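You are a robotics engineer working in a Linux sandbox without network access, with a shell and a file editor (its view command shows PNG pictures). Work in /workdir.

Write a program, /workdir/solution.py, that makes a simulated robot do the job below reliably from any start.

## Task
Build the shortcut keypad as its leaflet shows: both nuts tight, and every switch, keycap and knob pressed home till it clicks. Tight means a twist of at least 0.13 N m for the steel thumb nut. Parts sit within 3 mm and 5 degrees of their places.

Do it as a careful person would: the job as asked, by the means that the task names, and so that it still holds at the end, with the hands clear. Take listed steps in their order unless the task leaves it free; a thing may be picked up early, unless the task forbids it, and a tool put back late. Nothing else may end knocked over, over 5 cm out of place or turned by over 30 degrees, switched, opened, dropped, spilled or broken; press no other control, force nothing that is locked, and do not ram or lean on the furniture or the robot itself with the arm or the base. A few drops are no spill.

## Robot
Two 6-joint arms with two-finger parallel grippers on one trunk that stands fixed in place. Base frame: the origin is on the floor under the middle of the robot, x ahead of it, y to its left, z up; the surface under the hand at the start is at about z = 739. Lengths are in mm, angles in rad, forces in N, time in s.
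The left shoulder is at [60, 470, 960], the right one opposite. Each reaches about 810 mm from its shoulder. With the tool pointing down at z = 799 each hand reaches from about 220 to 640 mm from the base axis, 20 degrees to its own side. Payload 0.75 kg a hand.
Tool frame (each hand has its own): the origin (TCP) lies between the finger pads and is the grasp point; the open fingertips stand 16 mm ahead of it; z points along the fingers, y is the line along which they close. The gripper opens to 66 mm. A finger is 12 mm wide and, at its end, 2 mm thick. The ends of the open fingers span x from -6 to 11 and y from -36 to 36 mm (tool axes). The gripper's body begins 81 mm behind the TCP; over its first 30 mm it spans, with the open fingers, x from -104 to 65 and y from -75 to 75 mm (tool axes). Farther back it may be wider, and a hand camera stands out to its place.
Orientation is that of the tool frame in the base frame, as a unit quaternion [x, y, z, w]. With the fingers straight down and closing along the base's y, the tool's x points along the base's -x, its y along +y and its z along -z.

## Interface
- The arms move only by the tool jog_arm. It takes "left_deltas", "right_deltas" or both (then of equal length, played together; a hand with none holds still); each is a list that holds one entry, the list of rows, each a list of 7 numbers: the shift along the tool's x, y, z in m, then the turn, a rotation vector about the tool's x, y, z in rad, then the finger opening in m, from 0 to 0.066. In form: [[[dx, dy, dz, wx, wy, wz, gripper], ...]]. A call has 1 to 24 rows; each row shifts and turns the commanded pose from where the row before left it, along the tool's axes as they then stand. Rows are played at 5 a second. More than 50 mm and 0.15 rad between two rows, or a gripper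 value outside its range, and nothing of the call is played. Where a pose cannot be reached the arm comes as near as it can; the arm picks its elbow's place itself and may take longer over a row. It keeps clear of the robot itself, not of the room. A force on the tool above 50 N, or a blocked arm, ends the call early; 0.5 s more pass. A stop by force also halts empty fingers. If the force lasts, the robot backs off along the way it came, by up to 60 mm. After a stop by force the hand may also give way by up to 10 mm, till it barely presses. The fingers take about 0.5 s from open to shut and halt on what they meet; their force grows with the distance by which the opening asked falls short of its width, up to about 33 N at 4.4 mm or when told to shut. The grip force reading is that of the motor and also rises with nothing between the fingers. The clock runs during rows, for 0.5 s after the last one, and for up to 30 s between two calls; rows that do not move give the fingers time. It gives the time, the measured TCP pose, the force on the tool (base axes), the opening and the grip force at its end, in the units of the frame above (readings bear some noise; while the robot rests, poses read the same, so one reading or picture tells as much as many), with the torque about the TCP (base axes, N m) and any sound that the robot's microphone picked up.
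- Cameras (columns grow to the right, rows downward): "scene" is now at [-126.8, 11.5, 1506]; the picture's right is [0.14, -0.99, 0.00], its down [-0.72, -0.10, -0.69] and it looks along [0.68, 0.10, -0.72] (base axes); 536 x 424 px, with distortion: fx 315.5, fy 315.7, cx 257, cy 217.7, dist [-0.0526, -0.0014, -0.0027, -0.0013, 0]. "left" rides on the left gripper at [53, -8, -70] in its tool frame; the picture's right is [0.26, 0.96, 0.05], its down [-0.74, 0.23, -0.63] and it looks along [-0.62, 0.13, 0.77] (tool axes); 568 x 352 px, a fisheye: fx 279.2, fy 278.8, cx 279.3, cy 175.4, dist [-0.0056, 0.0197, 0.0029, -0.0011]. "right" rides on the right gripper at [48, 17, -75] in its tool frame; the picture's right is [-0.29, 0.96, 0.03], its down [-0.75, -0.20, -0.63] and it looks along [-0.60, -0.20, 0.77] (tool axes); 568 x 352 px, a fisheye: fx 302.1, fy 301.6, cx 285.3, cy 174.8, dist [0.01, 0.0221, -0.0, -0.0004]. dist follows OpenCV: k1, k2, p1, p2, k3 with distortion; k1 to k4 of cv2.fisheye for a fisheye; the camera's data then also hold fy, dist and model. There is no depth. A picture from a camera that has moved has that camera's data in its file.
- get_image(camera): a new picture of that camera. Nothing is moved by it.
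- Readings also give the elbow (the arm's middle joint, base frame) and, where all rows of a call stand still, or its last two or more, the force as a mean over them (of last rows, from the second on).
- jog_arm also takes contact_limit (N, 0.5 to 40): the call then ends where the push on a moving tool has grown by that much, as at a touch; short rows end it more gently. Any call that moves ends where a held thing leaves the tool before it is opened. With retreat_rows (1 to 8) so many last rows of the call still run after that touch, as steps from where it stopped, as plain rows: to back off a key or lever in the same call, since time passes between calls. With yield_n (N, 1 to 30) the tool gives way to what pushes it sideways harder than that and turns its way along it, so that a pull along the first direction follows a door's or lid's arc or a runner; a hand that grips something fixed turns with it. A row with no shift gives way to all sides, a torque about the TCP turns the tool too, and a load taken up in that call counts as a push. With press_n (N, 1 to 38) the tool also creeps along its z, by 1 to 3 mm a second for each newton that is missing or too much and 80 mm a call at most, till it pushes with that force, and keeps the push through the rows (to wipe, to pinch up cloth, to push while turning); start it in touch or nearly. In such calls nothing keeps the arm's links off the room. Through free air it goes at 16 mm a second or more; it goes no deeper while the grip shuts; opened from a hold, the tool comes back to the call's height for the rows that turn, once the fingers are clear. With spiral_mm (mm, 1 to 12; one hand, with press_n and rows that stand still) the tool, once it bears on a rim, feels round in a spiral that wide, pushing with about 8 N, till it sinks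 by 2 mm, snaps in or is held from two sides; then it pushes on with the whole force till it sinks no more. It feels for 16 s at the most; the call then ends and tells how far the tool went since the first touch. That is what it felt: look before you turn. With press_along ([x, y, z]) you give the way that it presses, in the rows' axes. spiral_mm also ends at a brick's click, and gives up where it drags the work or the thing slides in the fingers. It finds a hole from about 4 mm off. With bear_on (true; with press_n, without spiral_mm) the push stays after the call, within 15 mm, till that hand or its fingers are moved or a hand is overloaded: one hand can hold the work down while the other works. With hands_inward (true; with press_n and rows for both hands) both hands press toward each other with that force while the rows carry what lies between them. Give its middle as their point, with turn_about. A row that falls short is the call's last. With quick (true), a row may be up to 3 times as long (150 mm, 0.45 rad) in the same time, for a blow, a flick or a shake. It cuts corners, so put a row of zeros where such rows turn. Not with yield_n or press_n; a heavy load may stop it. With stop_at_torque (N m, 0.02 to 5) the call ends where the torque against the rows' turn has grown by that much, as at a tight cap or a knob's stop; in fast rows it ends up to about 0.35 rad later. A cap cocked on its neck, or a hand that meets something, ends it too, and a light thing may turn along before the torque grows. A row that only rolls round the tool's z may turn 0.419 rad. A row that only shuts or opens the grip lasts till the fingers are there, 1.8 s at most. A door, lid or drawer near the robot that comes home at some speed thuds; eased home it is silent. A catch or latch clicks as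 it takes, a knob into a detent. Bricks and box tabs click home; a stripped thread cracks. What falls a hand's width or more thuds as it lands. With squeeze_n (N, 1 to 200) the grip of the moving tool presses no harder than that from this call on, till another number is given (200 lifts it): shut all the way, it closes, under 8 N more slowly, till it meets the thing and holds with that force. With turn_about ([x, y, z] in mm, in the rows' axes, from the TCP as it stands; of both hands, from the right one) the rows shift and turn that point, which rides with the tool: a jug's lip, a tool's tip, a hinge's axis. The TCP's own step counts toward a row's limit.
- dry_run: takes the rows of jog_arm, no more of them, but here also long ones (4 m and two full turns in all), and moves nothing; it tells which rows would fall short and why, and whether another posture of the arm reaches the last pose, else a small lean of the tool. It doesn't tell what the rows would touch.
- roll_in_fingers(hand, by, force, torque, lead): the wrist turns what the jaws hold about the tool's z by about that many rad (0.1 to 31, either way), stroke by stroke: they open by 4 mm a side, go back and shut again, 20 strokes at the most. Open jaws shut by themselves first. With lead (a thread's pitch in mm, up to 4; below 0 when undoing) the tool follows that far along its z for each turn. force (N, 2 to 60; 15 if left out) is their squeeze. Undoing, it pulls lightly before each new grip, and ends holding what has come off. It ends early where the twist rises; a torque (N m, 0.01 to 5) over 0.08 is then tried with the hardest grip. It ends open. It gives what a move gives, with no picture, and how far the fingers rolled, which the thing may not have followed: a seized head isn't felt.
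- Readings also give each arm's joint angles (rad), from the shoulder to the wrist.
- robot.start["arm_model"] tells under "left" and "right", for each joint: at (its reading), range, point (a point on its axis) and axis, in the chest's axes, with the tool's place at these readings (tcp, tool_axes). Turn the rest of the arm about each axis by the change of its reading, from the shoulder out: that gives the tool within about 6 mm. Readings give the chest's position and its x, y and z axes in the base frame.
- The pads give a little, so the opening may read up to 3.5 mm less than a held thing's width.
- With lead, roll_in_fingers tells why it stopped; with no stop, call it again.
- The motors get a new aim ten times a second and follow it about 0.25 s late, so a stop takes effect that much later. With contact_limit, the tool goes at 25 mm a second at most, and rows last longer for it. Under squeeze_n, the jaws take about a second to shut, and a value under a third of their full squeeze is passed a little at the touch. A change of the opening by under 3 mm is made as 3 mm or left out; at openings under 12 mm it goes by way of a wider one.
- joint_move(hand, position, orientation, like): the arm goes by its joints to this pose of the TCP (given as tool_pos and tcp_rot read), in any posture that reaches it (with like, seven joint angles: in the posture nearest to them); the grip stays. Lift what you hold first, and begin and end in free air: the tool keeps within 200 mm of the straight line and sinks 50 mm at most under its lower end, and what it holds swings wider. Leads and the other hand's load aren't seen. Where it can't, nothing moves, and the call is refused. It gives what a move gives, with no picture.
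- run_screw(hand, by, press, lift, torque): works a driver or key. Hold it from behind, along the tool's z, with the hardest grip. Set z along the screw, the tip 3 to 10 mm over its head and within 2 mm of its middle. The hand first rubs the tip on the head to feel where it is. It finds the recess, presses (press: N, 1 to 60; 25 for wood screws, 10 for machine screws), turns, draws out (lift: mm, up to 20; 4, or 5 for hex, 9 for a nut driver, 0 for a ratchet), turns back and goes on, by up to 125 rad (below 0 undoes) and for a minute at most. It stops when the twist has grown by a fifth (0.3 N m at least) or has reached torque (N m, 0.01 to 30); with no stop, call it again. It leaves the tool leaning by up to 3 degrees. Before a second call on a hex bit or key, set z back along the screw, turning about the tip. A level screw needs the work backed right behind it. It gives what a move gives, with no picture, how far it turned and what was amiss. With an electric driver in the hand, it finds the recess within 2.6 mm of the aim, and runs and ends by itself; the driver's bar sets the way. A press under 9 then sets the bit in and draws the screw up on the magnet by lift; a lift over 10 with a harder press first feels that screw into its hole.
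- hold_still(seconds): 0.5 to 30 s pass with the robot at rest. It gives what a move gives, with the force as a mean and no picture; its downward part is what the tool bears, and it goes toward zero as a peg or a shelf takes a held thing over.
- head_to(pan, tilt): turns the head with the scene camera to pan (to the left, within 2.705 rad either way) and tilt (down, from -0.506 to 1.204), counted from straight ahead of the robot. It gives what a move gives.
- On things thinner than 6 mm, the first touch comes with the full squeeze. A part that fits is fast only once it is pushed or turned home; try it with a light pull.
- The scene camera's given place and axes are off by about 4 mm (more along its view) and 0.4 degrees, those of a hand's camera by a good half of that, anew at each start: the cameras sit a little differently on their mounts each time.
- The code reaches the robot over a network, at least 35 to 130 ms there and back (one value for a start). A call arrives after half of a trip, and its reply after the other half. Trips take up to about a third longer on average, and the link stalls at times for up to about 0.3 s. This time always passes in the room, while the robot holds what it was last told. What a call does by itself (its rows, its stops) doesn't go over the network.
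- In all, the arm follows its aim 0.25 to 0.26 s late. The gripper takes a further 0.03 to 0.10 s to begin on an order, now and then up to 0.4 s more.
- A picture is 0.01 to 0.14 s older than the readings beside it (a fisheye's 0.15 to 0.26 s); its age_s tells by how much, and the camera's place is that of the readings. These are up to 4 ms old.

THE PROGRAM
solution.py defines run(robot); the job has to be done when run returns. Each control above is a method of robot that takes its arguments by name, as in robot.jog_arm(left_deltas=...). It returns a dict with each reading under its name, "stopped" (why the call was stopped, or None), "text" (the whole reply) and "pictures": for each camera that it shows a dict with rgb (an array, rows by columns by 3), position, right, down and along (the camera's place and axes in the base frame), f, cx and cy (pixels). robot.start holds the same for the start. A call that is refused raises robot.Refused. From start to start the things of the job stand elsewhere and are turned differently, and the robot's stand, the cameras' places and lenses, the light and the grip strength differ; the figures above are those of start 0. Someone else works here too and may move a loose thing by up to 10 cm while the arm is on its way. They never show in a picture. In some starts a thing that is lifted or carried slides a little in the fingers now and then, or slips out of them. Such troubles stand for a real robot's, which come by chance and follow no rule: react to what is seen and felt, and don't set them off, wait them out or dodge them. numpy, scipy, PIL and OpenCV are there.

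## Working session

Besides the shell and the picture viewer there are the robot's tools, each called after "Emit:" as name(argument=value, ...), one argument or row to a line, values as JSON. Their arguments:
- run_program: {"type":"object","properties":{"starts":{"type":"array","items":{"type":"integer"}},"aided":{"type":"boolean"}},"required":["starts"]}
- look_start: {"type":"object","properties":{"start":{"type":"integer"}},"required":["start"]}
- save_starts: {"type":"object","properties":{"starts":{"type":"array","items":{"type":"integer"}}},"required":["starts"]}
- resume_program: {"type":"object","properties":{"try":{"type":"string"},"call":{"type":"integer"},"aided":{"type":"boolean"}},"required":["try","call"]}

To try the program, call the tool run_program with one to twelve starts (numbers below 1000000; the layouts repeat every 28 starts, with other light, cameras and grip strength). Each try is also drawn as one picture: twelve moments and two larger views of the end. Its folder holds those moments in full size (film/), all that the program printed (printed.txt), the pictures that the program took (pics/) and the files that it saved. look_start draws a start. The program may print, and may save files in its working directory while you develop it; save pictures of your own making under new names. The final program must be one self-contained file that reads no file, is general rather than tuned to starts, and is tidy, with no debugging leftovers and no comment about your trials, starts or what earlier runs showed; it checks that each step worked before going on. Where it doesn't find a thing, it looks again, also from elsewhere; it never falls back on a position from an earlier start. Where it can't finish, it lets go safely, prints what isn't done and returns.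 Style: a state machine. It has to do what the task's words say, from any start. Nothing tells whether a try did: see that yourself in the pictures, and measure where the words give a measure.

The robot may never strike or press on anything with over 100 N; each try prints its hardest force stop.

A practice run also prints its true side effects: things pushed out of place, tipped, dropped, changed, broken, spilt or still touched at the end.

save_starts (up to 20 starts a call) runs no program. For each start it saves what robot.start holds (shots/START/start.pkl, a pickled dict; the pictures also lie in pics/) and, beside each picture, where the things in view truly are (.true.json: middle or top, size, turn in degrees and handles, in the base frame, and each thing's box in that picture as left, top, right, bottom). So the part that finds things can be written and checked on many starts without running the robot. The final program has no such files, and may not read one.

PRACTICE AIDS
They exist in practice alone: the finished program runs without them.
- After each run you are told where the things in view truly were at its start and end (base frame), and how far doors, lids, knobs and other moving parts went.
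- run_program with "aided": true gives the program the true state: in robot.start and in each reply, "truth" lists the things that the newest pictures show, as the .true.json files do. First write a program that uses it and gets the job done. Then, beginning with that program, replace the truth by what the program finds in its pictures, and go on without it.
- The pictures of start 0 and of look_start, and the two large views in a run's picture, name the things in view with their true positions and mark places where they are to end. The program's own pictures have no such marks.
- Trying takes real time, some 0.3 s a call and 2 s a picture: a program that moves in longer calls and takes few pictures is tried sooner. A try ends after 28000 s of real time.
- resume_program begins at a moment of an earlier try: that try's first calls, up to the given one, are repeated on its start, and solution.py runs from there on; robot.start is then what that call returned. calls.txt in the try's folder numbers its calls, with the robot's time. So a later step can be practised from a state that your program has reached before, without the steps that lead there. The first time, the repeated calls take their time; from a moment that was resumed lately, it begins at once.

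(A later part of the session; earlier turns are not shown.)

```bash
cd /workdir && cat src/h_job.py | head -520
```

```text
# ---------------------------------------------------------------- planning

LEANS = np.arange(-0.7, 0.85, 0.1)
TIGHT = 0.13       # N m


def grasps(lie, scale, to_fit):
    """The tool's poses in a part's frame with which it can be taken as it lies, each with its cost."""
    leans = [0.0] if to_fit and lie.kind is NUT else LEANS
    skews = [0.0] if to_fit or lie.symmetry == ROUND else (0.0, 0.4, -0.4, 0.8, -0.8)
    tapered = lie.stands and lie.kind in COLOURED       # then leaning fingers touch it with their lower corners
    for skew, hold, lean in itertools.product(skews, lie.holds, leans):
        corner = np.clip(10 * lean, -3.5, 3.5) * tapered
        yield (0.8 * abs(lean) * to_fit + 2.5 * abs(skew) + norm(hold[:2, 3]) / 400,
               resized(hold, scale) @ placed(hand(skew, lean), PINCH + [corner, 0, 0], (4 - abs(corner)) * abs(np.sin(lean)) * UP))


def resting_places(lie, scale, spots, taker):
    """The poses in which a part can be put down, each with its cost. A tipped one is best taken again from its side."""
    for (cost, rest), (rank, spot) in itertools.product(lie.righted(), enumerate(spots)):
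        for at in turned(pose(position=spot), ROUND):
            target = at @ resized(rest, scale)
            yield cost + 0.05 * rank + 0.7 * abs(target[:2, 2] @ unit(spot - taker.chain.shoulder)[:2]), target


def plan_carry(cell, arm, lie, frame, targets, on_keypad):
    """The cheapest way for an arm to bring a part from its frame to one of the targets: cost, arm, source, grasp, target."""
    room, kind, scale = cell.room, lie.kind, cell.estimate.scale
    hull = hand_points(opening_for(kind))
    sources = [turn @ resized(lie.pose, scale) for turn in turned(frame, lie.symmetry)]
    best = (np.inf, arm, None, None, None)

    def cost(tool, on_bench):
        strain = arm.chain.strain(tool) + 0.5 * np.arccos(np.clip(-tool[2, 2], -1, 1)) ** 2
        if strain == np.inf:
            return strain
        if on_bench:
            return strain + room.hindrance(tool, hull) + cell.blocked_near(tool)
        if kind is NUT:         # the wrist must have room to turn it
            strain += 0.1 * abs(arm.chain.unfold(tool)[2] - 2.2)
        if kind is KEYCAP:      # a finger barely fits between two of them
            strain += 0.5 * abs(tool[:3, 1] @ cell.keypad.pose[:3, 0])
        return strain + (room.intrusion(apply(tool, hull)) / 8) ** 2

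    for holding, grasp in grasps(lie, scale, on_keypad):
        taking, source = cheapest((holding + cost(source @ grasp, True), source) for source in sources)
        if taking < best[0]:
            putting, target = cheapest((cost(target @ grasp, not on_keypad) + extra, target) for extra, target in targets)
            best = cheapest([best, (taking + putting, arm, source, grasp, target)])
    return best


def opening_for(kind):
    return min(kind.width + 13, WIDE)


def plan_drag(cell, arm, top):
    """The cheapest way to draw a part into the open by the shut fingertips on its top: cost, the tool's pose, the shift."""
    shut, wide, bearing = hand_points(0), hand_points(35), heading(top - arm.chain.shoulder)

    def cost(tool, hull):
        strain = arm.chain.strain(tool)
        return strain + (strain < np.inf and cell.room.hindrance(tool, hull))

    turns = [hand(bearing + yaw, lean) @ rot_z(roll)
             for yaw, lean, roll in itertools.product(spaced(1.5, 0.15), np.arange(0, 1, 0.06), spaced(np.pi / 2, np.pi / 2))]
    tools = [placed(turn, PINCH - [np.clip(25 * turn[2, 0], -4.5, 4.5), 0, 0], top) for turn in turns]
    reaching, tool = cheapest((cost(tool, shut) + tool[2, 2] + 1, tool) for tool in tools)
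    shift = min((50 * turn[:3, 0] for turn in turned(pose(), ROUND)),
                key=lambda shift: sum(cost(shifted(tool, share * shift), wide) for share in (0.3, 0.6, 1)) + shift @ tool[:3, 2] / 50)
    return reaching, tool, shift


def plan_pull(cell, arm, pegs, floor, goal):
    """The cheapest way for an arm to hold the keypad by one of these pegs on its way: cost, arm, the tool's pose on the keypad."""
    keypad, hull, options = cell.keypad, hand_points(22), []
    for peg, yaw, lean in itertools.product(pegs, spaced(0.6, 0.2), np.arange(0.1, 0.86, 0.05)):
        bearing = heading(keypad.at(*peg)[:3, 3] - arm.chain.shoulder) - yaw_of(keypad.pose)
        hold = placed(hand(bearing + yaw, lean), PINCH + [2, 0, 0], np.r_[peg, floor + 0.5 + 3 * np.sin(lean)] * keypad.scale)
        options.append((lean + sum(arm.chain.strain(tool) + cell.room.intrusion(apply(tool, hull)) / 10
                                   for tool in (keypad.pose @ hold, goal @ hold)), arm, hold))
    return cheapest(options)


def plan_keypad(cell, parts):
    """The best place for the keypad that it can be slid to, the area that it sweeps, and the parts in its way."""
    room, frame = cell.room, cell.keypad.pose
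    blocked = room.cluttered.copy()
    for board in cell.boards.values():
        room.paint(blocked, cell.outline(board.pose, 12), 1)
    room.paint(blocked, cell.outline(frame, 7), 0)
    askew, options = wrap(np.pi / 2 - yaw_of(frame), np.pi), []
    for x, y, turn in itertools.product(range(-140, 50, 10), range(-160, 170, 10), (0, askew)):
        goal = level(frame[:3, 3] + [x, y, 0], yaw_of(frame) + turn)
        studs = apply(goal, np.c_[STUDS, [0, 0]] * cell.estimate.scale)
        cost = room.intrusion(studs + 150 * UP, 110) / 10 + max(0.0, 380 - goal[0, 3]) / 50
        for arm, stud in zip(cell.arms, sorted(studs, key=lambda stud: -stud[1])):
            to_stud, to_middle = norm((np.array([stud, goal[:3, 3]]) - arm.chain.shoulder)[:, :2]) - arm.chain.reach
            cost += max(0.0, to_stud + 45) / 40 + max(0.0, to_stud + 22) / 5 + max(0.0, to_middle) / 120
        swept, in_way = np.vstack([cell.outline(frame, 4), cell.outline(goal, 26)]), []
        if x or y or turn:
            hull = cv2.convexHull(swept[:, :2].astype(np.float32))
            in_way = [part for part in parts if cv2.pointPolygonTest(hull, part.position[:2].tolist(), True) > -8]
            cost += 0.3 + np.hypot(x, y) / 1000 + 0.1 * abs(turn) + 0.2 * len(in_way)
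        options.append((cost, goal, swept, in_way))
    best = (np.inf,)
    for cost, goal, swept, in_way in sorted(options, key=lambda option: option[0]):
        if cost < best[0]:
            path = room.paint(0 * blocked, np.vstack([cell.outline(frame, 0), cell.outline(goal, 6)]), 1)
            best = cheapest([best, (cost + cv2.sumElems(path * blocked)[0] / 60, goal, swept, in_way)])
    return best[1:]


# ---------------------------------------------------------------- the job

class State(enum.Enum):
    LOOK_ROUND = enum.auto()
    SURVEY = enum.auto()
    CHOOSE = enum.auto()
    MAKE_ROOM = enum.auto()
    SLIDE = enum.auto()
    FIND = enum.auto()
    PLAN = enum.auto()
    DRAG = enum.auto()
    PICK = enum.auto()
    SET_DOWN = enum.auto()
    CARRY = enum.auto()
    THREAD = enum.auto()
    SEAT = enum.auto()
    START_THREAD = enum.auto()
    TIGHTEN = enum.auto()
    ROCK = enum.auto()
    PRESS = enum.auto()
    PUSH_HOME = enum.auto()
    CHECK = enum.auto()
    TICK_OFF = enum.auto()
    RECOVER = enum.auto()
    FINISH = enum.auto()


class Step:
    """One part that has to go to one place."""

    def __init__(self, kind, number):
        self.kind, self.number, self.place = kind, number, kind.places[number]
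        self.setbacks, self.pushes, self.placed, self.fast = 0, 0, False, kind in BOARDS

    @property
    def tolerance(self):
        """How unlike its part a thing may look and still be tried; it grows while nothing better is found."""
        return min(0.85 + 0.11 * self.setbacks, 1.5)

    def __str__(self):
        return self.kind.name + (f" {self.number + 1}" if len(self.kind.places) > 1 else "")


class Job:
    """The state machine. Each state is the method of its name, which gives the next state."""

    PATIENCE = 10

    def __init__(self, robot):
        self.cell = Cell(robot)
        self.keypad, self.room = self.cell.keypad, self.cell.room
        self.steps = [Step(kind, number) for kind in BOARDS + SMALL_PARTS for number in range(len(kind.places))]
        self.step = self.steps[0]       # the step whose part is being handled
        self.fitted = []                # the small parts' steps that are done
        self.state = State.LOOK_ROUND
        self.arm = self.thing = self.sighting = self.grasp = self.source = self.target = None
        self.goal = self.kept_free = self.placed_for = None
        self.direct = False

    def run(self):
        while self.state:
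            try:
                self.state = getattr(self, self.state.name.lower())()
            except (Trouble, self.cell.robot.Refused, ValueError, cv2.error) as trouble:
                print(f"{self.step}: {trouble}")
                self.step.setbacks += 1
                self.state = self.state and (State.RECOVER if self.step.setbacks < self.PATIENCE + 3 else State.FINISH)

    def loose_parts(self):
        """Which sighting is the part of which step."""
        steps, sightings = [step for step in self.steps if step.kind in SMALL_PARTS], self.cell.sightings
        costs = [[self.unlike(sighting, step) + norm(sighting.position - self.keypad.at(*step.place)[:3, 3]) / 5000
                  for sighting in sightings] + [step.tolerance + 0.3] * len(steps) for step in steps]
        return {steps[i]: sightings[j] for i, j in zip(*linear_sum_assignment(costs)) if j < len(sightings)}

    def unlike(self, sighting, step):
        """How unlikely it is that this is the loose part for that step."""
        fitted = [self.keypad.at(*done.place)[:3, 3] for done in self.fitted if done.kind in (step.kind, sighting.best.lie.kind)]
        return sighting.unlike(step) + 9 * any(map(sighting.is_at, fitted)) + 0.2 * sum(map(sighting.is_at, self.cell.misses))

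    def seat_pose(self, height):
        """The tool's pose with which the held part is over its place, at this height."""
        return self.keypad.at(*self.step.place, height) @ self.target @ inverse(self.thing.frame)

    def height_of(self, point):
        return apply(inverse(self.keypad.pose), point)[2] / self.keypad.scale

    def holding(self):
        return self.arm.opening == 0 and -5 < self.arm.gap - self.step.kind.width * self.keypad.scale < (2.5 if self.direct else 9)

    def look_at_seat(self):
        if not self.holding():
            raise Trouble("it has slipped")
        self.cell.look_at_work(self.arm, self.thing)

    def let_go(self, rise=35.0):
        self.arm.release()
        self.thing.relocate(self.thing.pose, [1, 1, 1, 0.02, 0.02, 0.01])
        self.arm.move(raised(self.arm.tool, rise), step=10, free=False)

    def note_obstacles(self):
        cell, keypad = self.cell, self.keypad
        tops = [circle(8, KNOB.rim, *at) for at in SHAFTS] + [circle(5, NUT.rim, *at) for at in STUDS]
        tops += [square(step.kind.width, step.kind.home + step.kind.height, *step.place) for step in self.fitted]
        self.room.set_known([cell.outline(keypad.pose, 2, 18), cell.outline(keypad.pose, -4, PLATE_TOP - 1)]
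                            + [apply(keypad.pose, top * keypad.scale) for top in tops]
                            + [cell.outline(board.pose, -2, 8) for board in cell.boards.values() if board is not self.thing]
                            + [circle(25, 15) + part.position for part in self.loose_parts().values() if part is not self.sighting])

    def look_round(self):
        self.cell.look_from_above()
        return State.SURVEY

    def survey(self):
        cell = self.cell
        cell.survey(self.step.kind in SMALL_PARTS)
        self.room.discount([cell.outline(thing.pose, 9) for thing in (self.keypad, *cell.boards.values())]
                           + [circle(36, 0) + part.position for part in self.loose_parts().values()])
        return State.CHOOSE

    def choose(self):
        if not self.steps or self.step.setbacks >= self.PATIENCE and self.step in self.steps:
            return State.FINISH
        self.step, self.kept_free = self.steps[0], None
        return State.MAKE_ROOM if self.step.kind in (CIRCUIT_BOARD, NUT) and self.placed_for is not self.step.kind else State.FIND

    def make_room(self):
        """The keypad has to stand where both arms reach it; parts in its way are put aside first."""
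        frame, parts = self.keypad.pose, self.loose_parts()
        self.goal, swept, in_way = plan_keypad(self.cell, parts.values())
        near = max(norm((frame[:3, 3] - arm.chain.shoulder)[:2]) for arm in self.cell.arms) < 660
        if norm(self.goal - frame).max() < 0.02 or near and self.step.kind in BOARDS:
            self.placed_for = self.step.kind
            return State.FIND
        if not in_way:
            return State.SLIDE
        self.step, self.kept_free = next(step for step in parts if parts[step] in in_way), swept
        return State.FIND

    def slide(self):
        """The hands slide the keypad over the bench by its studs; if they can't reach both, one takes a post in its middle."""
        cell, keypad, bare = self.cell, self.keypad, CIRCUIT_BOARD in self.cell.boards
        pulls = [plan_pull(cell, arm, [stud], CIRCUIT_BOARD.home if bare else PLATE_TOP, self.goal)
                 for arm, stud in zip(cell.arms, sorted(STUDS, key=lambda stud: -keypad.at(*stud)[1, 3]))]
        if any(cost > 8 for cost, _, _ in pulls):
            pegs, floor = (POSTS[:4], BASE_TOP) if bare else (SHAFTS, PLATE_TOP + 4)
            pulls = [cheapest(plan_pull(cell, arm, pegs, floor, self.goal) for arm in cell.arms)]
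        if pulls[0][0] == np.inf:
            raise Trouble("no hand gets at the keypad")
        arms, holds = list(zip(*pulls))[1:]
        cell.park(arms[0].partner)
        for arm, hold in zip(arms, holds):
            cell.go(arm, raised(keypad.pose @ hold, 25), opening=22)
            cell.look_at_work(arm)
            arm.move(keypad.pose @ hold, step=8, free=False)
            arm.settle(keypad.pose @ hold, PINCH, 1.0, 0.8, 4)
            arm.grip(0)
        start, count = keypad.pose, 18
        shift, turn = self.goal[:3, 3] - start[:3, 3], wrap(yaw_of(self.goal) - yaw_of(start))
        path = [level(start[:3, 3] + share * shift, yaw_of(start) + share * turn) for share in np.arange(1, count + 1) / count]
        arms[0].jog(*([row for aim in arm.aims_along(frame @ hold for frame in path)[0] for row in arm.rows_to(aim, 0)]
                      for arm, hold in zip(arms, holds)))
        for arm in arms:
            arm.grip(22)
            arm.move(cell.cruising(arm, arm.tool), step=12, free=False)
        keypad.frame = self.goal
        keypad.loosen(8 * cell.NUDGE)
        cell.locate(keypad)
        if norm(keypad.pose[:3, 3] - self.goal[:3, 3]) > 15:
            raise Trouble("the keypad did not come along")
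        return State.CHOOSE

    def find(self):
        """Looks closely at the part. Colours are told apart best once all parts of the kind have been seen."""
        if self.step.kind in BOARDS:
            self.cell.locate(self.cell.boards[self.step.kind])
            return State.PLAN
        inspected, alike = [], {step for step in self.steps if step.kind is self.step.kind}
        while (sighting := (parts := self.loose_parts()).get(self.step)) and len(inspected) < 6:
            if sighting in inspected:
                doubtful = self.unlike(sighting, self.step) > self.step.tolerance
                if doubtful or alike - set(parts) and self.step.kind in COLOURED and not self.step.setbacks:
                    break
                self.sighting = sighting
                return State.PLAN
            inspected.append(self.cell.inspect(sighting.position))
        self.step.setbacks += 1.5
        return State.SURVEY

    def plan(self):
        """A part goes straight to its place if it can; else it is first set down upright where that is easy."""
        cell, step, kind = self.cell, self.step, self.step.kind
        if kind in BOARDS:
            self.thing, self.sighting = cell.boards[kind], None
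            lie, frame = kind.lies[0], self.thing.pose
        else:
            self.thing = cell.part
            lie, frame = self.sighting.matches[kind].lie, self.sighting.matches[kind].frame
            if frame[2, 3] < self.room.bench + 3:
                frame = raised(frame, 0.7 * (self.room.bench - frame[2, 3]))
        self.note_obstacles()
        seat, options = self.keypad.at(*step.place, kind.rim), []
        for arm in cell.arms:
            if self.kept_free is None and lie.stands:
                options.append((*plan_carry(cell, arm, lie, frame, [(0.0, at) for at in turned(seat, kind.symmetry)], True), True))
        fitter, least = cell.nearest_arm(seat[:3, 3]), min((option[0] for option in options), default=np.inf)
        for arm in cell.arms:
            detour = (0.9 if kind is SWITCH else 0.45) + (0.5 if arm is fitter else 1.0) * step.setbacks
            if kind in SMALL_PARTS and min((option[0] for option in options), default=np.inf) > detour:
                targets = resting_places(lie, cell.estimate.scale, self.room.free_spots(arm, fitter, self.kept_free), fitter)
                cost, *way = plan_carry(cell, arm, lie, frame, list(targets), False)
                options.append((cost + detour, *way, False))
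                least = min(least, cost)
        _, self.arm, source, self.grasp, target, self.direct = cheapest(options)
        if kind in SMALL_PARTS:
            self.thing.shape = kind.shape
            self.thing.relocate(frame @ resized(lie.pose, self.keypad.scale) if source is None else source,
                                [1.5, 1.5, 2.0, 0.003, 0.003, 0.05 * (kind.symmetry != ROUND) + 0.001])
            if least > 4 + 0.5 * step.setbacks and not cell.covers(self.keypad, frame[:3, 3]):
                return State.DRAG
        if least > 12:
            raise Trouble("no hand gets at it")
        self.target = inverse(seat) @ target if self.direct else target
        return State.PICK

    def drag(self):
        """Draws a part that the open fingers can't get round into the open."""
        cell, thing = self.cell, self.thing
        arm = self.arm = cell.nearest_arm(thing.pose[:3, 3])

        def top():
            points = apply(thing.pose, thing.shape.points * thing.scale)
            return points[points[:, 2] > points[:, 2].max() - 2.5].mean(0)

        cost, tool, shift = plan_drag(cell, arm, top())
        if cost > 10:
            raise Trouble("no hand gets at it")
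        turn, point = tool[:3, :3], apply(inverse(tool), top())
        cell.travel(arm, placed(turn, point + 25 * UP, top() + 8 * UP), opening=30)
        thing.watch(cell.look(arm), [0.3, 0.3, 0.2, 0, 0, 0], support=0.4, in_view=0.2)
        arm.grip(0)
        tool = placed(turn, point, top())
        arm.move(raised(tool, 5), step=6, free=False)
        arm.settle(raised(tool, 4), point, 0.8, 1.5)
        arm.peck(tool, point, 3)
        arm.rub(point, arm.chain.between(tool, shifted(tool, shift), 3), 5)
        position = apply(arm.tool, point)
        arm.move(raised(arm.tool, 35), step=10, free=False)
        cell.inspect(self.sighting.position)
        cell.inspect(position)
        self.step.setbacks += 1
        return State.CHOOSE

    def pick(self):
        cell, arm, thing, kind = self.cell, self.arm, self.thing, self.step.kind

        def correct():
            return thing.watch(cell.look(arm), [0.3, 0.3, 0.2, 0, 0, 0], support=0.4, in_view=0.2)

        cell.travel(arm, raised(thing.pose @ self.grasp, 45), opening=opening_for(kind))
        seen = correct()
        arm.move(raised(thing.pose @ self.grasp, 22), step=12)
        if not correct() and not seen:
            cell.misses.append(thing.pose[:3, 3])
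            raise Trouble("it is no longer there")
        arm.settle(raised(thing.pose @ self.grasp, 22), aside=2.0, height=4.0, tries=3)
        arm.move(raised(thing.pose @ self.grasp, 0.5), step=8, free=False)
        correct()
        tool = thing.pose @ self.grasp
        if arm.miss(tool, PINCH)[2] > -8:
            arm.settle(tool, aside=1.2, height=0.9, tries=8, across=0.4 if kind is SWITCH else 1.2)
        if norm(arm.miss(tool, PINCH)[:3]) > 2.8:
            cell.blocked.append(tool)
            raise Trouble("the hand does not get down to it")
        self.source, frame = thing.pose, inverse(arm.tool) @ thing.pose
        arm.grip(0)
        if not self.holding():
            cell.misses.append(thing.pose[:3, 3])
            raise Trouble("the fingers missed it")
        thing.relocate(shifted(frame, [0, -apply(frame, self.grasp[:3, 3])[1], 0]), [0.8, 0.8, 0.8, 0.025, 0.025, 0.025], arm)
        if self.sighting:
            cell.forget(self.sighting.position)
        arm.move(raised(arm.tool, 25), step=10, free=False)
        if kind in SMALL_PARTS:
            cell.look_at_work(arm, thing, False)
        return State.CARRY if self.direct else State.SET_DOWN

    def set_down(self):
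        cell, arm, thing = self.cell, self.arm, self.thing
        cell.travel(arm, raised(self.target @ inverse(thing.frame), 15))
        cell.look_at_work(arm, thing, False)
        tool, point = self.target @ inverse(thing.frame), thing.frame[:3, 3]
        arm.move(raised(tool, 3), step=5)
        arm.peck(tool, point, 3)
        position = thing.pose[:3, 3]
        self.let_go()
        if self.step.kind in SMALL_PARTS:
            cell.inspect(position)
        self.step.setbacks += 0.5
        return State.RECOVER if self.target is self.source else State.CHOOSE

    def viewing_shift(self):
        """How far beside its place a board is best held for the camera to see the keypad past it."""
        arm, keypad, hull, view = self.arm, self.keypad, hand_points(WIDE), self.cell.look_at_work(self.arm, self.thing, False)

        def cost(shift):
            tool = arm.chain.pulled_in(shifted(self.seat_pose(self.step.kind.rim + 20), shift))
            shown = view.share_shown(inverse(tool @ arm.mount) @ keypad.pose, keypad.shape.points * keypad.scale)
            return (min(arm.chain.strain(tool), 3) + self.room.intrusion(apply(tool, hull)) + norm(shift) / 30) / 20 - shown

        return min((keypad.pose[:3, 1] * across for across in spaced(60, 20)), key=cost)

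    def carry(self):
        cell, arm, kind = self.cell, self.arm, self.step.kind
        aside = self.viewing_shift() if kind in BOARDS else 0
        cell.travel(arm, shifted(self.seat_pose(kind.rim + 26), aside))
        cell.look_at_work(arm, self.thing)
        arm.move(shifted(self.seat_pose(kind.rim + (18 if kind in BOARDS else 9)), aside), step=12)
        self.look_at_seat()
        return State.THREAD if kind in BOARDS else State.START_THREAD if kind is NUT else State.SEAT

    def thread(self):
        """Brings a board's holes onto the studs, the one that the camera sees first."""
        cell, arm, board, keypad, kind = self.cell, self.arm, self.thing, self.keypad, self.step.kind
        near, far = sorted(STUDS, key=lambda stud: apply(board.frame, np.r_[stud, 0])[0])
        hole = np.r_[near, 0] * keypad.scale

        def over(height):
            dip = pose(rot([0, 0.022 * np.sign(near[0]), 0]))
            return keypad.at(*near, height) @ dip @ pose(position=-hole) @ inverse(board.frame)

        def height(stud):
            return self.height_of(board.at(*stud)[:3, 3])

        arm.move(over(kind.rim + 16), step=12)
        arm.settle(over(kind.rim + 16), apply(board.frame, hole), 1.5, 4.0, 3)
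        arm.move(over(kind.rim + 5), step=6)
        arm.settle(over(kind.rim + 5), apply(board.frame, hole), 0.7, 3.0, 4)
        for attempt in range(6):
            cell.look_at_work(arm, board, False)
            way = (-1) ** attempt
            if height(near) > kind.rim - 1.8:
                arm.feel_about(over(kind.rim), apply(board.frame, hole), 3 + 0.3 * attempt, 0.014, 0.012 * way)
            elif height(far) > kind.rim - 2.5:
                arm.feel_about(raised(arm.tool, kind.rim - height(far)), PINCH, 2, 0.004, 0, 0.035 * way)
            else:
                break
        else:
            raise Trouble("it does not go onto the studs")
        keypad.frame = level(np.r_[board.pose[:2, 3], keypad.frame[2, 3]], yaw_of(board.pose))
        arm.move(self.seat_pose(kind.home), step=2, free=False)
        self.step.placed = True
        self.let_go(60)
        keypad.loosen(4 * cell.NUDGE)
        return State.CHECK

    def seat_by_touch(self, touch):
        """The tool's pose on the rim, where the held part seemed to be at this height: that tells the depth that the camera can't."""
        arm, rim = self.arm, self.step.kind.rim
        sight = unit(arm.tool[:3, :3] @ (self.thing.frame[:3, 3] - arm.mount[:3, 3]))
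        return shifted(self.seat_pose(touch), np.clip(rim - touch, -3, 3) * sight * [0.8, 0.8, 0])

    def seat(self):
        """Touches down beside the seat, then feels for it until the part sinks deeper than there."""
        arm, kind = self.arm, self.step.kind
        point, arm.clicked = self.thing.frame[:3, 3], False
        highest = kind.rim + (1.5 if kind is SWITCH else 6)       # any higher, a switch stands on its peg

        def height(joints):
            return min(self.height_of(apply(arm.true_forward(joints)[0], point)), highest)

        for beside in ([0, 3.2, 0], [0, -3.6, 0], [3.6, 0, 0]):
            arm.peck(shifted(self.seat_pose(kind.rim), self.keypad.pose[:3, :3] @ beside), point, 5 if kind is SWITCH else 3)
            on_rim, bias = arm.joints, np.zeros(3)
            for attempt in range(5):
                self.look_at_seat()
                on_rim = max(on_rim, arm.joints, key=height)
                target, sunk = self.seat_by_touch(height(on_rim)), height(on_rim) - height(arm.joints)
                if arm.clicked or sunk > 1.15 and norm(arm.miss(target, point)[:2]) < 2:
                    self.step.placed = True
                    return State.ROCK if kind is SWITCH and sunk < 2.8 and not arm.clicked else State.PRESS
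                arm.peck(shifted(target, bias), point, 3)
                bias[:2] = np.clip(bias[:2] + 0.6 * arm.miss(target, point)[:2], -3, 3)
                if height(on_rim) - height(arm.joints) < 1.8 and self.holding():
                    arm.feel_about(target, point, 3, 0.010, 0.008 * (-1) ** attempt)
            arm.move(raised(arm.tool, 10), step=5, free=False)
        raise Trouble("it does not sink into its seat")

    def rock(self):
        """A switch that stays high stands on its peg; tilting it brings the peg over the circuit board's hole."""
        self.arm.rock(apply(self.thing.frame, 4.5 * UP), 0.13, 7)
        return State.PRESS

    def press_till_click(self, point, most):
        arm, start, force = self.arm, self.arm.tool, 2
        while not arm.clicked and force < most and arm.force < 43 + 2 * self.step.setbacks and norm(arm.miss(start, point)[:2]) < 5:
            force += 6 if force < 26 else 4
            arm.press(point, force - 2, force)
        arm.press(point, *np.geomspace(force, 1, 4)[1:])

    def press(self):
        self.press_till_click(self.thing.frame[:3, 3], 26)
        self.let_go()
        return State.CHECK

    def fingertips_on(self, arm, spot, leans):
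        """Sets the shut fingertips on a spot of the keypad, and gives their point that touches it."""
```

```bash
cd /workdir && sed -n 520,665p src/h_job.py; cat src/g_cell.py
```

```text
        """Sets the shut fingertips on a spot of the keypad, and gives their point that touches it."""
        hull, position = hand_points(0), self.keypad.at(*spot)[:3, 3]
        bearing = heading(position - arm.chain.shoulder)
        tools = [(lean, placed(hand(bearing + yaw, lean), PINCH, position)) for yaw in spaced(0.8, 0.4) for lean in leans]
        _, lean, tool = cheapest((arm.chain.strain(tool) + 0.8 * lean + self.room.intrusion(apply(tool, hull)), lean, tool)
                                 for lean, tool in tools)
        self.cell.go(arm, raised(tool, 14), opening=0)
        self.cell.look_at_work(arm)
        point = PINCH + [min(25 * lean, 4.5), 0, 0]
        tool = placed(tool[:3, :3], point, self.keypad.at(*spot)[:3, 3])
        arm.move(raised(tool, 3), step=6)
        arm.settle(raised(tool, 3), point, 0.8, 1.5)
        arm.peck(tool, point, 3)
        return point

    def push_home(self):
        """Pushes the part down with the shut fingertips; a switch is rocked first, so that its peg finds the board's hole."""
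        arm = self.arm = self.cell.nearest_arm(self.thing.pose[:3, 3])
        top, arm.clicked = self.height_of(self.thing.pose[:3, 3]) + self.step.kind.height, False
        self.cell.park(arm.partner)
        point = self.fingertips_on(arm, (*self.step.place, top), np.arange(0, 0.8, 0.1))
        if self.step.kind is SWITCH:
            arm.feel_about(arm.tool, point, 4, 0.008, 0.008)
        self.press_till_click(point, 42)
        arm.move(raised(arm.tool, 35), step=10, free=False)
        if not arm.clicked:
            self.step.pushes += 1
            self.step.placed = self.step.pushes % 2 == 1       # after every second push in vain it is taken out again
            raise Trouble("it did not click")
        return State.TICK_OFF

    def start_thread(self):
        """Feels the nut onto its stud and gives it a first turn. It may catch at once, so it is not taken away again."""
        arm, point = self.arm, self.thing.frame[:3, 3]
        target, self.step.placed = self.seat_pose(NUT.rim), True
        for attempt in range(5):
            arm.peck(target, point, 3)
            arm.feel_about(target, point, 3, 0.010, 0.008 * (-1) ** attempt)
            self.cell.look_at_work(arm, self.thing)
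            target = self.seat_by_touch(self.height_of(self.thing.pose[:3, 3]) + 0.7)
            if norm(arm.miss(target, point)[:2]) < 1.1 + 0.3 * attempt:
                break
        arm.roll(arm.roll_left)
        self.let_go()
        return State.CHECK

    def tighten(self):
        """Runs the nut down stroke by stroke, while the other hand keeps the keypad from turning along."""
        cell, keypad, place = self.cell, self.keypad, self.step.place
        arm = self.arm = cell.nearest_arm(keypad.at(*place)[:3, 3])
        point, height = np.array([1.0, 0.0, PINCH[2]]), self.height_of(self.thing.pose[:3, 3])
        turn = hand(heading(keypad.at(*place)[:3, 3] - arm.chain.shoulder) + ROLL)
        rolled, firm = 0.0, 0

        def hold():
            return placed(turn, point, keypad.at(*place, max(height - 0.08 * rolled, NUT.home) + 2.2)[:3, 3])

        cell.park(arm)
        arm.partner.press(self.fingertips_on(arm.partner, (-0.72 * place[0], 6, PLATE_TOP), np.arange(0.4, 0.8, 0.1)), 6, 14)
        cell.go(arm, raised(hold(), 18), opening=26)
        cell.look_at_work(arm)
        arm.move(hold(), step=8)
        while firm < 4 and rolled < 55:
            stride = 0.2 if firm else 0.4 if arm.twist > 0.1 or height < NUT.home + 1.5 else 0.8
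            if arm.opening == 0 and arm.roll_left < stride - 0.2:
                arm.grip(26)
                arm.roll(arm.roll_left - 2 * ROLL)
            if arm.opening:
                arm.settle(hold(), point, 1.0, 1.0, 4)
                arm.grip(0)
            if not self.holding():
                raise Trouble("the fingers have come off it")
            arm.roll(stride)
            rolled += stride
            firm += sum(arm.twist > twist for twist in (TIGHT + 0.04, TIGHT + 0.11))
            self.step.fast = firm >= 3
        arm.grip(26)
        for each in (arm, arm.partner):
            each.move(cell.cruising(each, each.tool), step=10, free=False)
        if not self.step.fast:
            raise Trouble("it does not get tight")
        return State.CHECK

    def check(self):
        """A part that has clicked is home; for the others two looks tell whether they sit at their place."""
        cell, keypad, thing, step, kind = self.cell, self.keypad, self.thing, self.step, self.step.kind
        if self.arm.clicked and kind in (SWITCH, KEYCAP, KNOB):
            return State.TICK_OFF
        highest = kind.home if step.fast else kind.rim - 1.5
        bare, place = keypad.shape, np.r_[step.place, np.clip(self.height_of(thing.pose[:3, 3]), kind.home, highest)]
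        views = [cell.view_of(keypad.at(*place)[:3, 3], 190 if kind in BOARDS else 150, turn, 0.1, arm=self.arm)
                 for turn in (-0.6, 0.6)]
        keypad.shape, thing.shape = union(bare, kind.shape.at(*place)), kind.shape.behind(bare.at(*-place))
        seen = [keypad.watch(view, cell.NUDGE, support=0.4, in_view=0.1) for view in views]
        thing.relocate(keypad.at(*place), [1.0, 1.0, 2.5, 0.03, 0.03, 0.03])
        seen += [thing.track(view, 0.4) for view in views]
        keypad.shape, thing.shape = bare, kind.shape
        corners = thing.scale * kind.shape.points
        misses = apply(inverse(keypad.at(*place)) @ thing.pose, corners) - corners
        if sum(seen) < 3 or norm(misses / [2.5, 2.5, 5]).max() > 1:
            step.placed, step.fast = False, kind in BOARDS
            raise Trouble("it does not sit at its place")
        return State.TICK_OFF if step.fast else State.TIGHTEN if kind is NUT else State.PUSH_HOME

    def tick_off(self):
        step, kind = self.step, self.step.kind
        self.keypad.shape = union(self.keypad.shape, kind.shape.at(*step.place, kind.home))
        self.steps.remove(step)
        if not self.cell.boards.pop(kind, None):
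            self.fitted.append(step)
        return State.SURVEY if kind is PLATE else State.CHOOSE

    def recover(self):
        """Frees the hands and makes sure of the keypad; a part that is still held goes back to where it lay."""
        cell, held = self.cell, self.thing and self.thing.holder and self.holding() and not self.step.placed
        for arm in cell.arms:
            if not (held and arm is self.arm):
                arm.grip(max(arm.opening, arm.gap + 7))
            arm.move(cell.cruising(arm, arm.tool), step=10, free=False)
        if held:
            self.target = self.source if self.direct else self.target
            return State.SET_DOWN
        if self.thing and self.thing.holder:
            self.thing.relocate(self.thing.pose, cell.SLIP)
        if len(cell.palettes) < 2:
            return State.LOOK_ROUND
        cell.locate(self.keypad)
        self.placed_for = None
        if self.step.placed:
            return State.CHECK if self.step in self.steps else State.CHOOSE
        if self.sighting and self.sighting not in cell.sightings:
            self.sighting = None
            cell.inspect(self.thing.pose[:3, 3])
        return State.CHOOSE

    def finish(self):
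        if self.steps:
            print("Not done:", ", ".join(map(str, self.steps)))
        self.state = None
        for arm in self.cell.arms:
            arm.grip(max(arm.opening, arm.gap + 7))
            self.cell.park(arm)


def run(robot):
    Job(robot).run()
# ---------------------------------------------------------------- the robot at its bench

class Cell:
    """The robot, what it knows of its workplace, and how it gets about there."""

    CRUISE = 72.0      # the fingertips' height over the bench on their way
    NUDGE = np.array([0.5, 0.5, 0.0, 0.0, 0.0, 0.005])          # what a touch may do to the keypad
    SLIP = np.array([0.3, 0.3, 0.3, 0.015, 0.015, 0.012])       # and to a thing in the fingers

    def __init__(self, robot):
        self.robot = robot
        self.estimate = Estimate()
        self.arms = [Arm(robot, side, self.estimate) for side in ("left", "right")]
        self.arms[1].partner, self.arms[0].partner = self.arms
        self.room = Room()
        self.keypad = Thing(base_shape(), pose(), self.estimate, np.ones(6))
        self.boards = {kind: Thing(kind.shape, pose(), self.estimate, np.ones(6)) for kind in BOARDS}
        self.part = Thing(None, pose(), self.estimate, np.ones(6))
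        self.palettes, self.sightings, self.surveys = {}, [], 0
        self.blocked = []       # poses that a hand could not get down to
        self.misses = []        # places where a hand found nothing to take

    # getting about

    def nearest_arm(self, point):
        return min(self.arms, key=lambda arm: norm(point - arm.chain.shoulder))

    def blocked_near(self, tool):
        return sum(norm(pose_vector(inverse(other) @ tool) / [15, 15, 15, 0.5, 0.5, 0.5]) < 1 for other in self.blocked)

    def cruising(self, arm, tool):
        return arm.chain.pulled_in(raised(tool, max(0.0, self.room.bench + self.CRUISE - apply(tool, PINCH)[2])))

    def go(self, arm, target, **options):
        """Goes up, across and down, by way of the open middle of the bench where the straight way is too tight."""
        start, end, hull = self.cruising(arm, arm.tool), self.cruising(arm, target), hand_points(WIDE)
        out, back = (arm.chain.pulled_in(shifted(tool, [np.clip(tool[0, 3], 320, 440) - tool[0, 3], 0, 0]))
                     for tool in (start, end))

        def along(route):
            return [tool for leg in zip([start] + route, route) for tool in arm.chain.between(*leg, 25)]

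        route = min(([end], [out, end], [back, end], [out, back, end]),
                    key=lambda route: sum(self.room.intrusion(apply(tool, hull), 25) ** 2 for tool in along(route)[:-1]))
        for board in self.boards.values():
            if board.holder is arm:     # it is kept level
                route = [pose(rot(swing_between((tool @ board.frame)[:3, 2], UP)) @ tool[:3, :3], tool[:3, 3]) for tool in along(route)]
        arm.move(start, *route, target, **options)

    def park(self, arm):
        home = pose(hand(0.0), [320, arm.chain.sign * 440, 900])
        if norm(arm.tool[:3, 3] - home[:3, 3]) > 60:
            self.go(arm, home, step=40) if self.room.bench else arm.move(home, step=40)

    def travel(self, arm, target, **options):
        self.park(arm.partner)
        self.go(arm, target, **options)

    # looking

    def look(self, arm):
        picture = self.robot.get_image(camera=arm.side)["pictures"][arm.side]
        arm.note_picture(picture)
        view = View(picture, arm)
        for sections in (FINGERTIP, FINGER_SHANK, FINGER_ROOT):
            for points in np.split(finger_pair(arm.gap, sections).points, 2):
                view.cover(apply(inverse(arm.mount), points))
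        return view

    def view_of(self, point, distance, turn=0.0, lean=-0.1, slant=0.3, arm=None):
        """Looks at a point through the clear part of the picture, with the hand about as turned and leant as asked."""
        options, hull = [], hand_points(WIDE)
        arm = arm or self.nearest_arm(point)
        eye, bearing = arm.mount[:3, 3], heading(point - arm.chain.shoulder)
        for yaw, more, farther in itertools.product(spaced(2.0, 0.4), np.arange(-0.4, 0.9, 0.08), (0.0, 0.4, 0.8)):
            ray = unit(np.array([-np.tan(slant + farther / 2), eye[1] / (eye[2] - PINCH[2]), 1]))
            tool = placed(hand(bearing + turn + yaw, lean + more), eye + distance * (1 + farther) * ray, point)
            strain = arm.chain.strain(tool)
            if strain < np.inf:
                cost = 0.3 * strain + abs(more) + 0.2 * abs(yaw) + 2 * farther + self.room.intrusion(apply(tool, hull), 25) / 10
                options.append((cost + sum(self.room.hides(point, apply(tool, eye), margin) for margin in (0, 8)) / 2, tool))
        if not options:
            raise Trouble("a place is too far off to look at")
        self.travel(arm, self.cruising(arm, cheapest(options)[1]), opening=WIDE, step=35)
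        return self.look(arm)

    def look_from_above(self):
        """Finds the big things with the head's camera, and with their help the errors of the arms."""
        for arm in self.arms:
            self.park(arm)
        self.robot.head_to(pan=0.0, tilt=0.9)
        picture = self.robot.get_image(camera="scene")["pictures"]["scene"]
        for thing, frame in zip((self.boards[CIRCUIT_BOARD], self.keypad, self.boards[PLATE]), find_boards(picture)):
            tilt = 1e-4 if thing is self.keypad else 0.05
            thing.relocate(frame, [12, 10, 10, tilt, tilt, 0.05])
        self.room.bench = BENCH
        self.room.note_leaflet(*find_leaflet(picture, BENCH))
        for arm in self.arms:
            self.calibrate(arm)
        self.room.note_leaflet(*find_leaflet(picture, self.room.bench))

    def calibrate(self, arm):
        """Looks at a board and at the base with the wrist bent many ways, which shows the errors of the joints."""
        board = min(self.boards.values(), key=lambda thing: norm(thing.pose[:3, 3] - arm.chain.shoulder))
        poses = ((board, 0, 0, 0), (board, 0.9, 0, 0.4), (board, 2.2, 0.3, 0), (board, 1.2, -0.3, 0), (board, -1.2, 0, -0.4),
                 (board, -2.3, 0.1, 0.3), (self.keypad, -0.7, 0.2, 0), (self.keypad, 0.7, 0.3, 0))
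        views = []
        for thing, roll, lean, side in poses:
            point = thing.pose[:3, 3]
            turn = rot_z(heading(point - arm.chain.shoulder)) @ rot([side, -lean, 0]) @ hand(roll)
            tool = self.cruising(arm, placed(turn, [-30, 0, 120], point))
            while self.room.intrusion(apply(tool, hand_points(WIDE)), 35) > 0 and tool[0, 3] > 400:
                tool = shifted(tool, [-10, 0, 0])
            if arm.chain.strain(shifted(tool, -10 * unit(arm.chain.to_wrist(tool)))) < np.inf:
                self.travel(arm, tool, step=35)
                views.append(self.look(arm))
                self.track_big_things(views[-1])
        self.find_fingertips(View({**views[-1].lens, "rgb": np.mean([view.lens["rgb"] for view in views], 0)}, arm))

    def find_fingertips(self, view):
        """Sees where the fingertips are, in the mean of a hand's pictures: there nothing else has edges."""
        tips = finger_pair(view.arm.gap, FINGERTIP).outline_from(view.arm.mount[:3, 3], FINGERTIP[0][0] + 0.5)
        if not Thing(tips, pose(), self.estimate, [0.15, 0.15, 0.3, 0.002, 0.002, 0.002], view.arm, False).track(view):
            raise Trouble("a camera does not show its fingertips")

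    def track_big_things(self, view):
        for thing in sorted((self.keypad, *self.boards.values()), key=lambda thing: norm(thing.in_camera(view)[:3, 3])):
            if norm(thing.in_camera(view)[:3, 3]) < 380:
                if thing.lead < 0.8:
                    thing.face_likelier_way(view)
                thing.track(view)
        self.room.bench = self.keypad.frame[2, 3] - FEET

    def read_leaflet(self, arm):
        """Reads the keys' colours off the leaflet, and finds more nearly where it stands."""
        room = self.room
        for bearing in (0.0, -0.3 * arm.chain.sign, 0.2 * arm.chain.sign):
            guess = room.leaflet @ pose(position=DRAWING_PLACE * room.leaflet_width)
            view = self.view_of(guess[:3, 3], 230, bearing - heading(guess[:3, 3] - arm.chain.shoulder), 0.2, 0.75, arm)
            _, (fit,) = follow([view], drawing_shape(), guess, DRAWING_SCALE * room.leaflet_width, 80, spaced(0.06, 0.03),
                               [5, 5, 15, 0.03, 0.03, 0.03], sizes=1 + spaced(0.12, 0.03))
            if fit.support > 0.45 and fit.in_view > 0.9:
                self.palettes[arm] = Palette(view, fit.pose)
                return view
        raise Trouble("the leaflet can't be read")

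    def survey(self, thorough):
        """Looks the bench over for parts, each time from other places; if thorough, also for tipped ones and on the keypad."""
        room, views, number = self.room, [], self.surveys
        aside, turn = ([0, 0], [25, 50], [-25, -50])[number % 3], (0.0, 0.8, -0.8, 1.6)[number % 4]
        self.surveys += 1
        for row, y in enumerate((-360, -180, 0, 180, 360)):
            for x in (250, 350, 450, 550, 660)[::(-1) ** row]:
                views.append(self.view_of(np.array([x + aside[0], y + aside[1], room.bench]), 240, turn))
                self.track_big_things(views[-1])
            if row % 2 and views[-1].arm not in self.palettes:
                views.append(self.read_leaflet(views[-1].arm))
        if number == 0:
            self.place_fixtures(views)
        spots = [np.r_[spot, room.bench] for spot in room.map(views)]
        spots = [spot for spot in spots if self.is_open(spot)]
        if thorough and not self.boards:
            spots += [self.keypad.at(x, y, PLATE_TOP)[:3, 3] for x in spaced(96, 24) for y in spaced(20, 20)]
        eyes = {view: view.camera[:3, 3] for view in views}
        found = [Sighting([view for view in views if not room.hides(spot, eyes[view])] or views, spot, self.estimate.scale,
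                          self.palettes, thorough) for spot in spots]
        earlier, self.sightings = [sighting for sighting in self.sightings if sighting.doubt < 1.05], []
        for sighting in sorted(found + earlier, key=lambda sighting: sighting.doubt + 0.7 * (sighting in earlier)):
            if sighting.doubt < 1.6 and not any(other.is_at(sighting.position) for other in self.sightings):
                self.sightings.append(sighting)

    def place_fixtures(self, views):
        """Finds more nearly where the leaflet stands, and the modem beside it."""
        def find(shape, guess, *limits):
            best = sorted(views, key=lambda view: view.share_shown(inverse(view.camera) @ guess, shape.points), reverse=True)
            return follow(best[:6], shape, guess, 1.0, *limits)[0]

        room, (length, width, height) = self.room, MODEM_SIZE
        sheet = mark(oblong(room.leaflet_width, 300, 0, y=150), 6)
        room.note_leaflet(find(sheet.part(sheet.points[:, 1] < 160), room.leaflet, 35, spaced(0.02, 0.02),
                               [10, 10, 10, 0.003, 0.03, 0.02], 4.0), room.leaflet_width)
        room.modem = find(solid(oblong(length, width, 0), oblong(length, width, height), step=4), room.modem, 50,
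                          spaced(0.06, 0.03), [10, 10, 2, 0.003, 0.003, 0.03], 2.0)

    def covers(self, thing, spot):
        return (np.abs(apply(inverse(thing.pose), spot)[:2]) < self.estimate.scale * np.array([112, 28])).all()

    def is_open(self, spot):
        """Whether a loose part can lie there in the open."""
        covered = any(self.covers(thing, spot) for thing in (self.keypad, *self.boards.values()))
        near = norm(spot - self.nearest_arm(spot).chain.shoulder) < 790 and abs(spot[1]) < 520
        return near and not covered and self.room.intrusion(spot[None] + 9 * UP, -10) == 0

    def inspect(self, position):
        """Takes a close look at what lies there, from above and from two sides."""
        lowest, highest = (SWITCH.home, KEYCAP.rim) if self.covers(self.keypad, position) else (0, 3)
        spot = np.r_[position[:2], np.clip(position[2], self.room.bench + lowest, self.room.bench + highest)]
        views = [self.view_of(spot + 8 * UP, 160, turn, lean) for turn, lean in ((-1.1, 0.25), (0.0, -0.2), (1.1, 0.25))]
        sighting = Sighting(views, spot, self.estimate.scale, self.palettes, True, True)
        self.forget(position)
        self.forget(sighting.position)
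        self.sightings.append(sighting)
        return sighting

    def forget(self, position):
        self.sightings = [sighting for sighting in self.sightings if not sighting.is_at(position)]

    def locate(self, thing):
        """Finds the keypad or a board again: someone may have moved it, or it may have slipped and lean on something."""
        guesses, doubt = [thing.pose], np.array([35, 35, 0.3, 1e-4, 1e-4, 0.3])
        if thing is not self.keypad:
            rest = level([*thing.pose[:2, 3], self.room.bench + 12], yaw_of(thing.pose))
            guesses, doubt = [rest @ pose(rot([tilt, 0, 0])) for tilt in spaced(0.25, 0.25)], doubt + [0, 0, 12, 0.12, 0.06, 0]
        for turn in (0.0, 0.8, -0.8):
            view = self.view_of(guesses[0][:3, 3], 260, turn)
            if not turn and thing.watch(view, self.NUDGE):
                return
            if thing.seek(view, guesses, doubt):
                thing.watch(self.view_of(thing.pose[:3, 3], 220, turn + 0.7), self.NUDGE)
                return
        thing.relocate(guesses[0], self.NUDGE + 1e-4)
        raise Trouble("a big part is not to be found")

    def look_at_work(self, arm, held=None, keypad=True):
        """Sees how the held thing sits in the fingers, and where the keypad is."""
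        view = self.look(arm)
        if held is self.part and held.last_seen:
            held.watch_for_slip(view, self.SLIP)
        elif held:
            held.watch(view, self.SLIP, support=0.4, in_view=0.15)
        if held:
            view.cover(apply(held.in_camera(view), held.shape.points))
        if keypad and not self.keypad.watch(view, self.NUDGE, support=0.4, in_view=0.05):
            raise Trouble("the keypad is not where it was")
        return view

    def outline(self, frame, margin, height=0.0):
        return apply(frame, oblong(236 * self.estimate.scale + 2 * margin, 68 * self.estimate.scale + 2 * margin, height))
```

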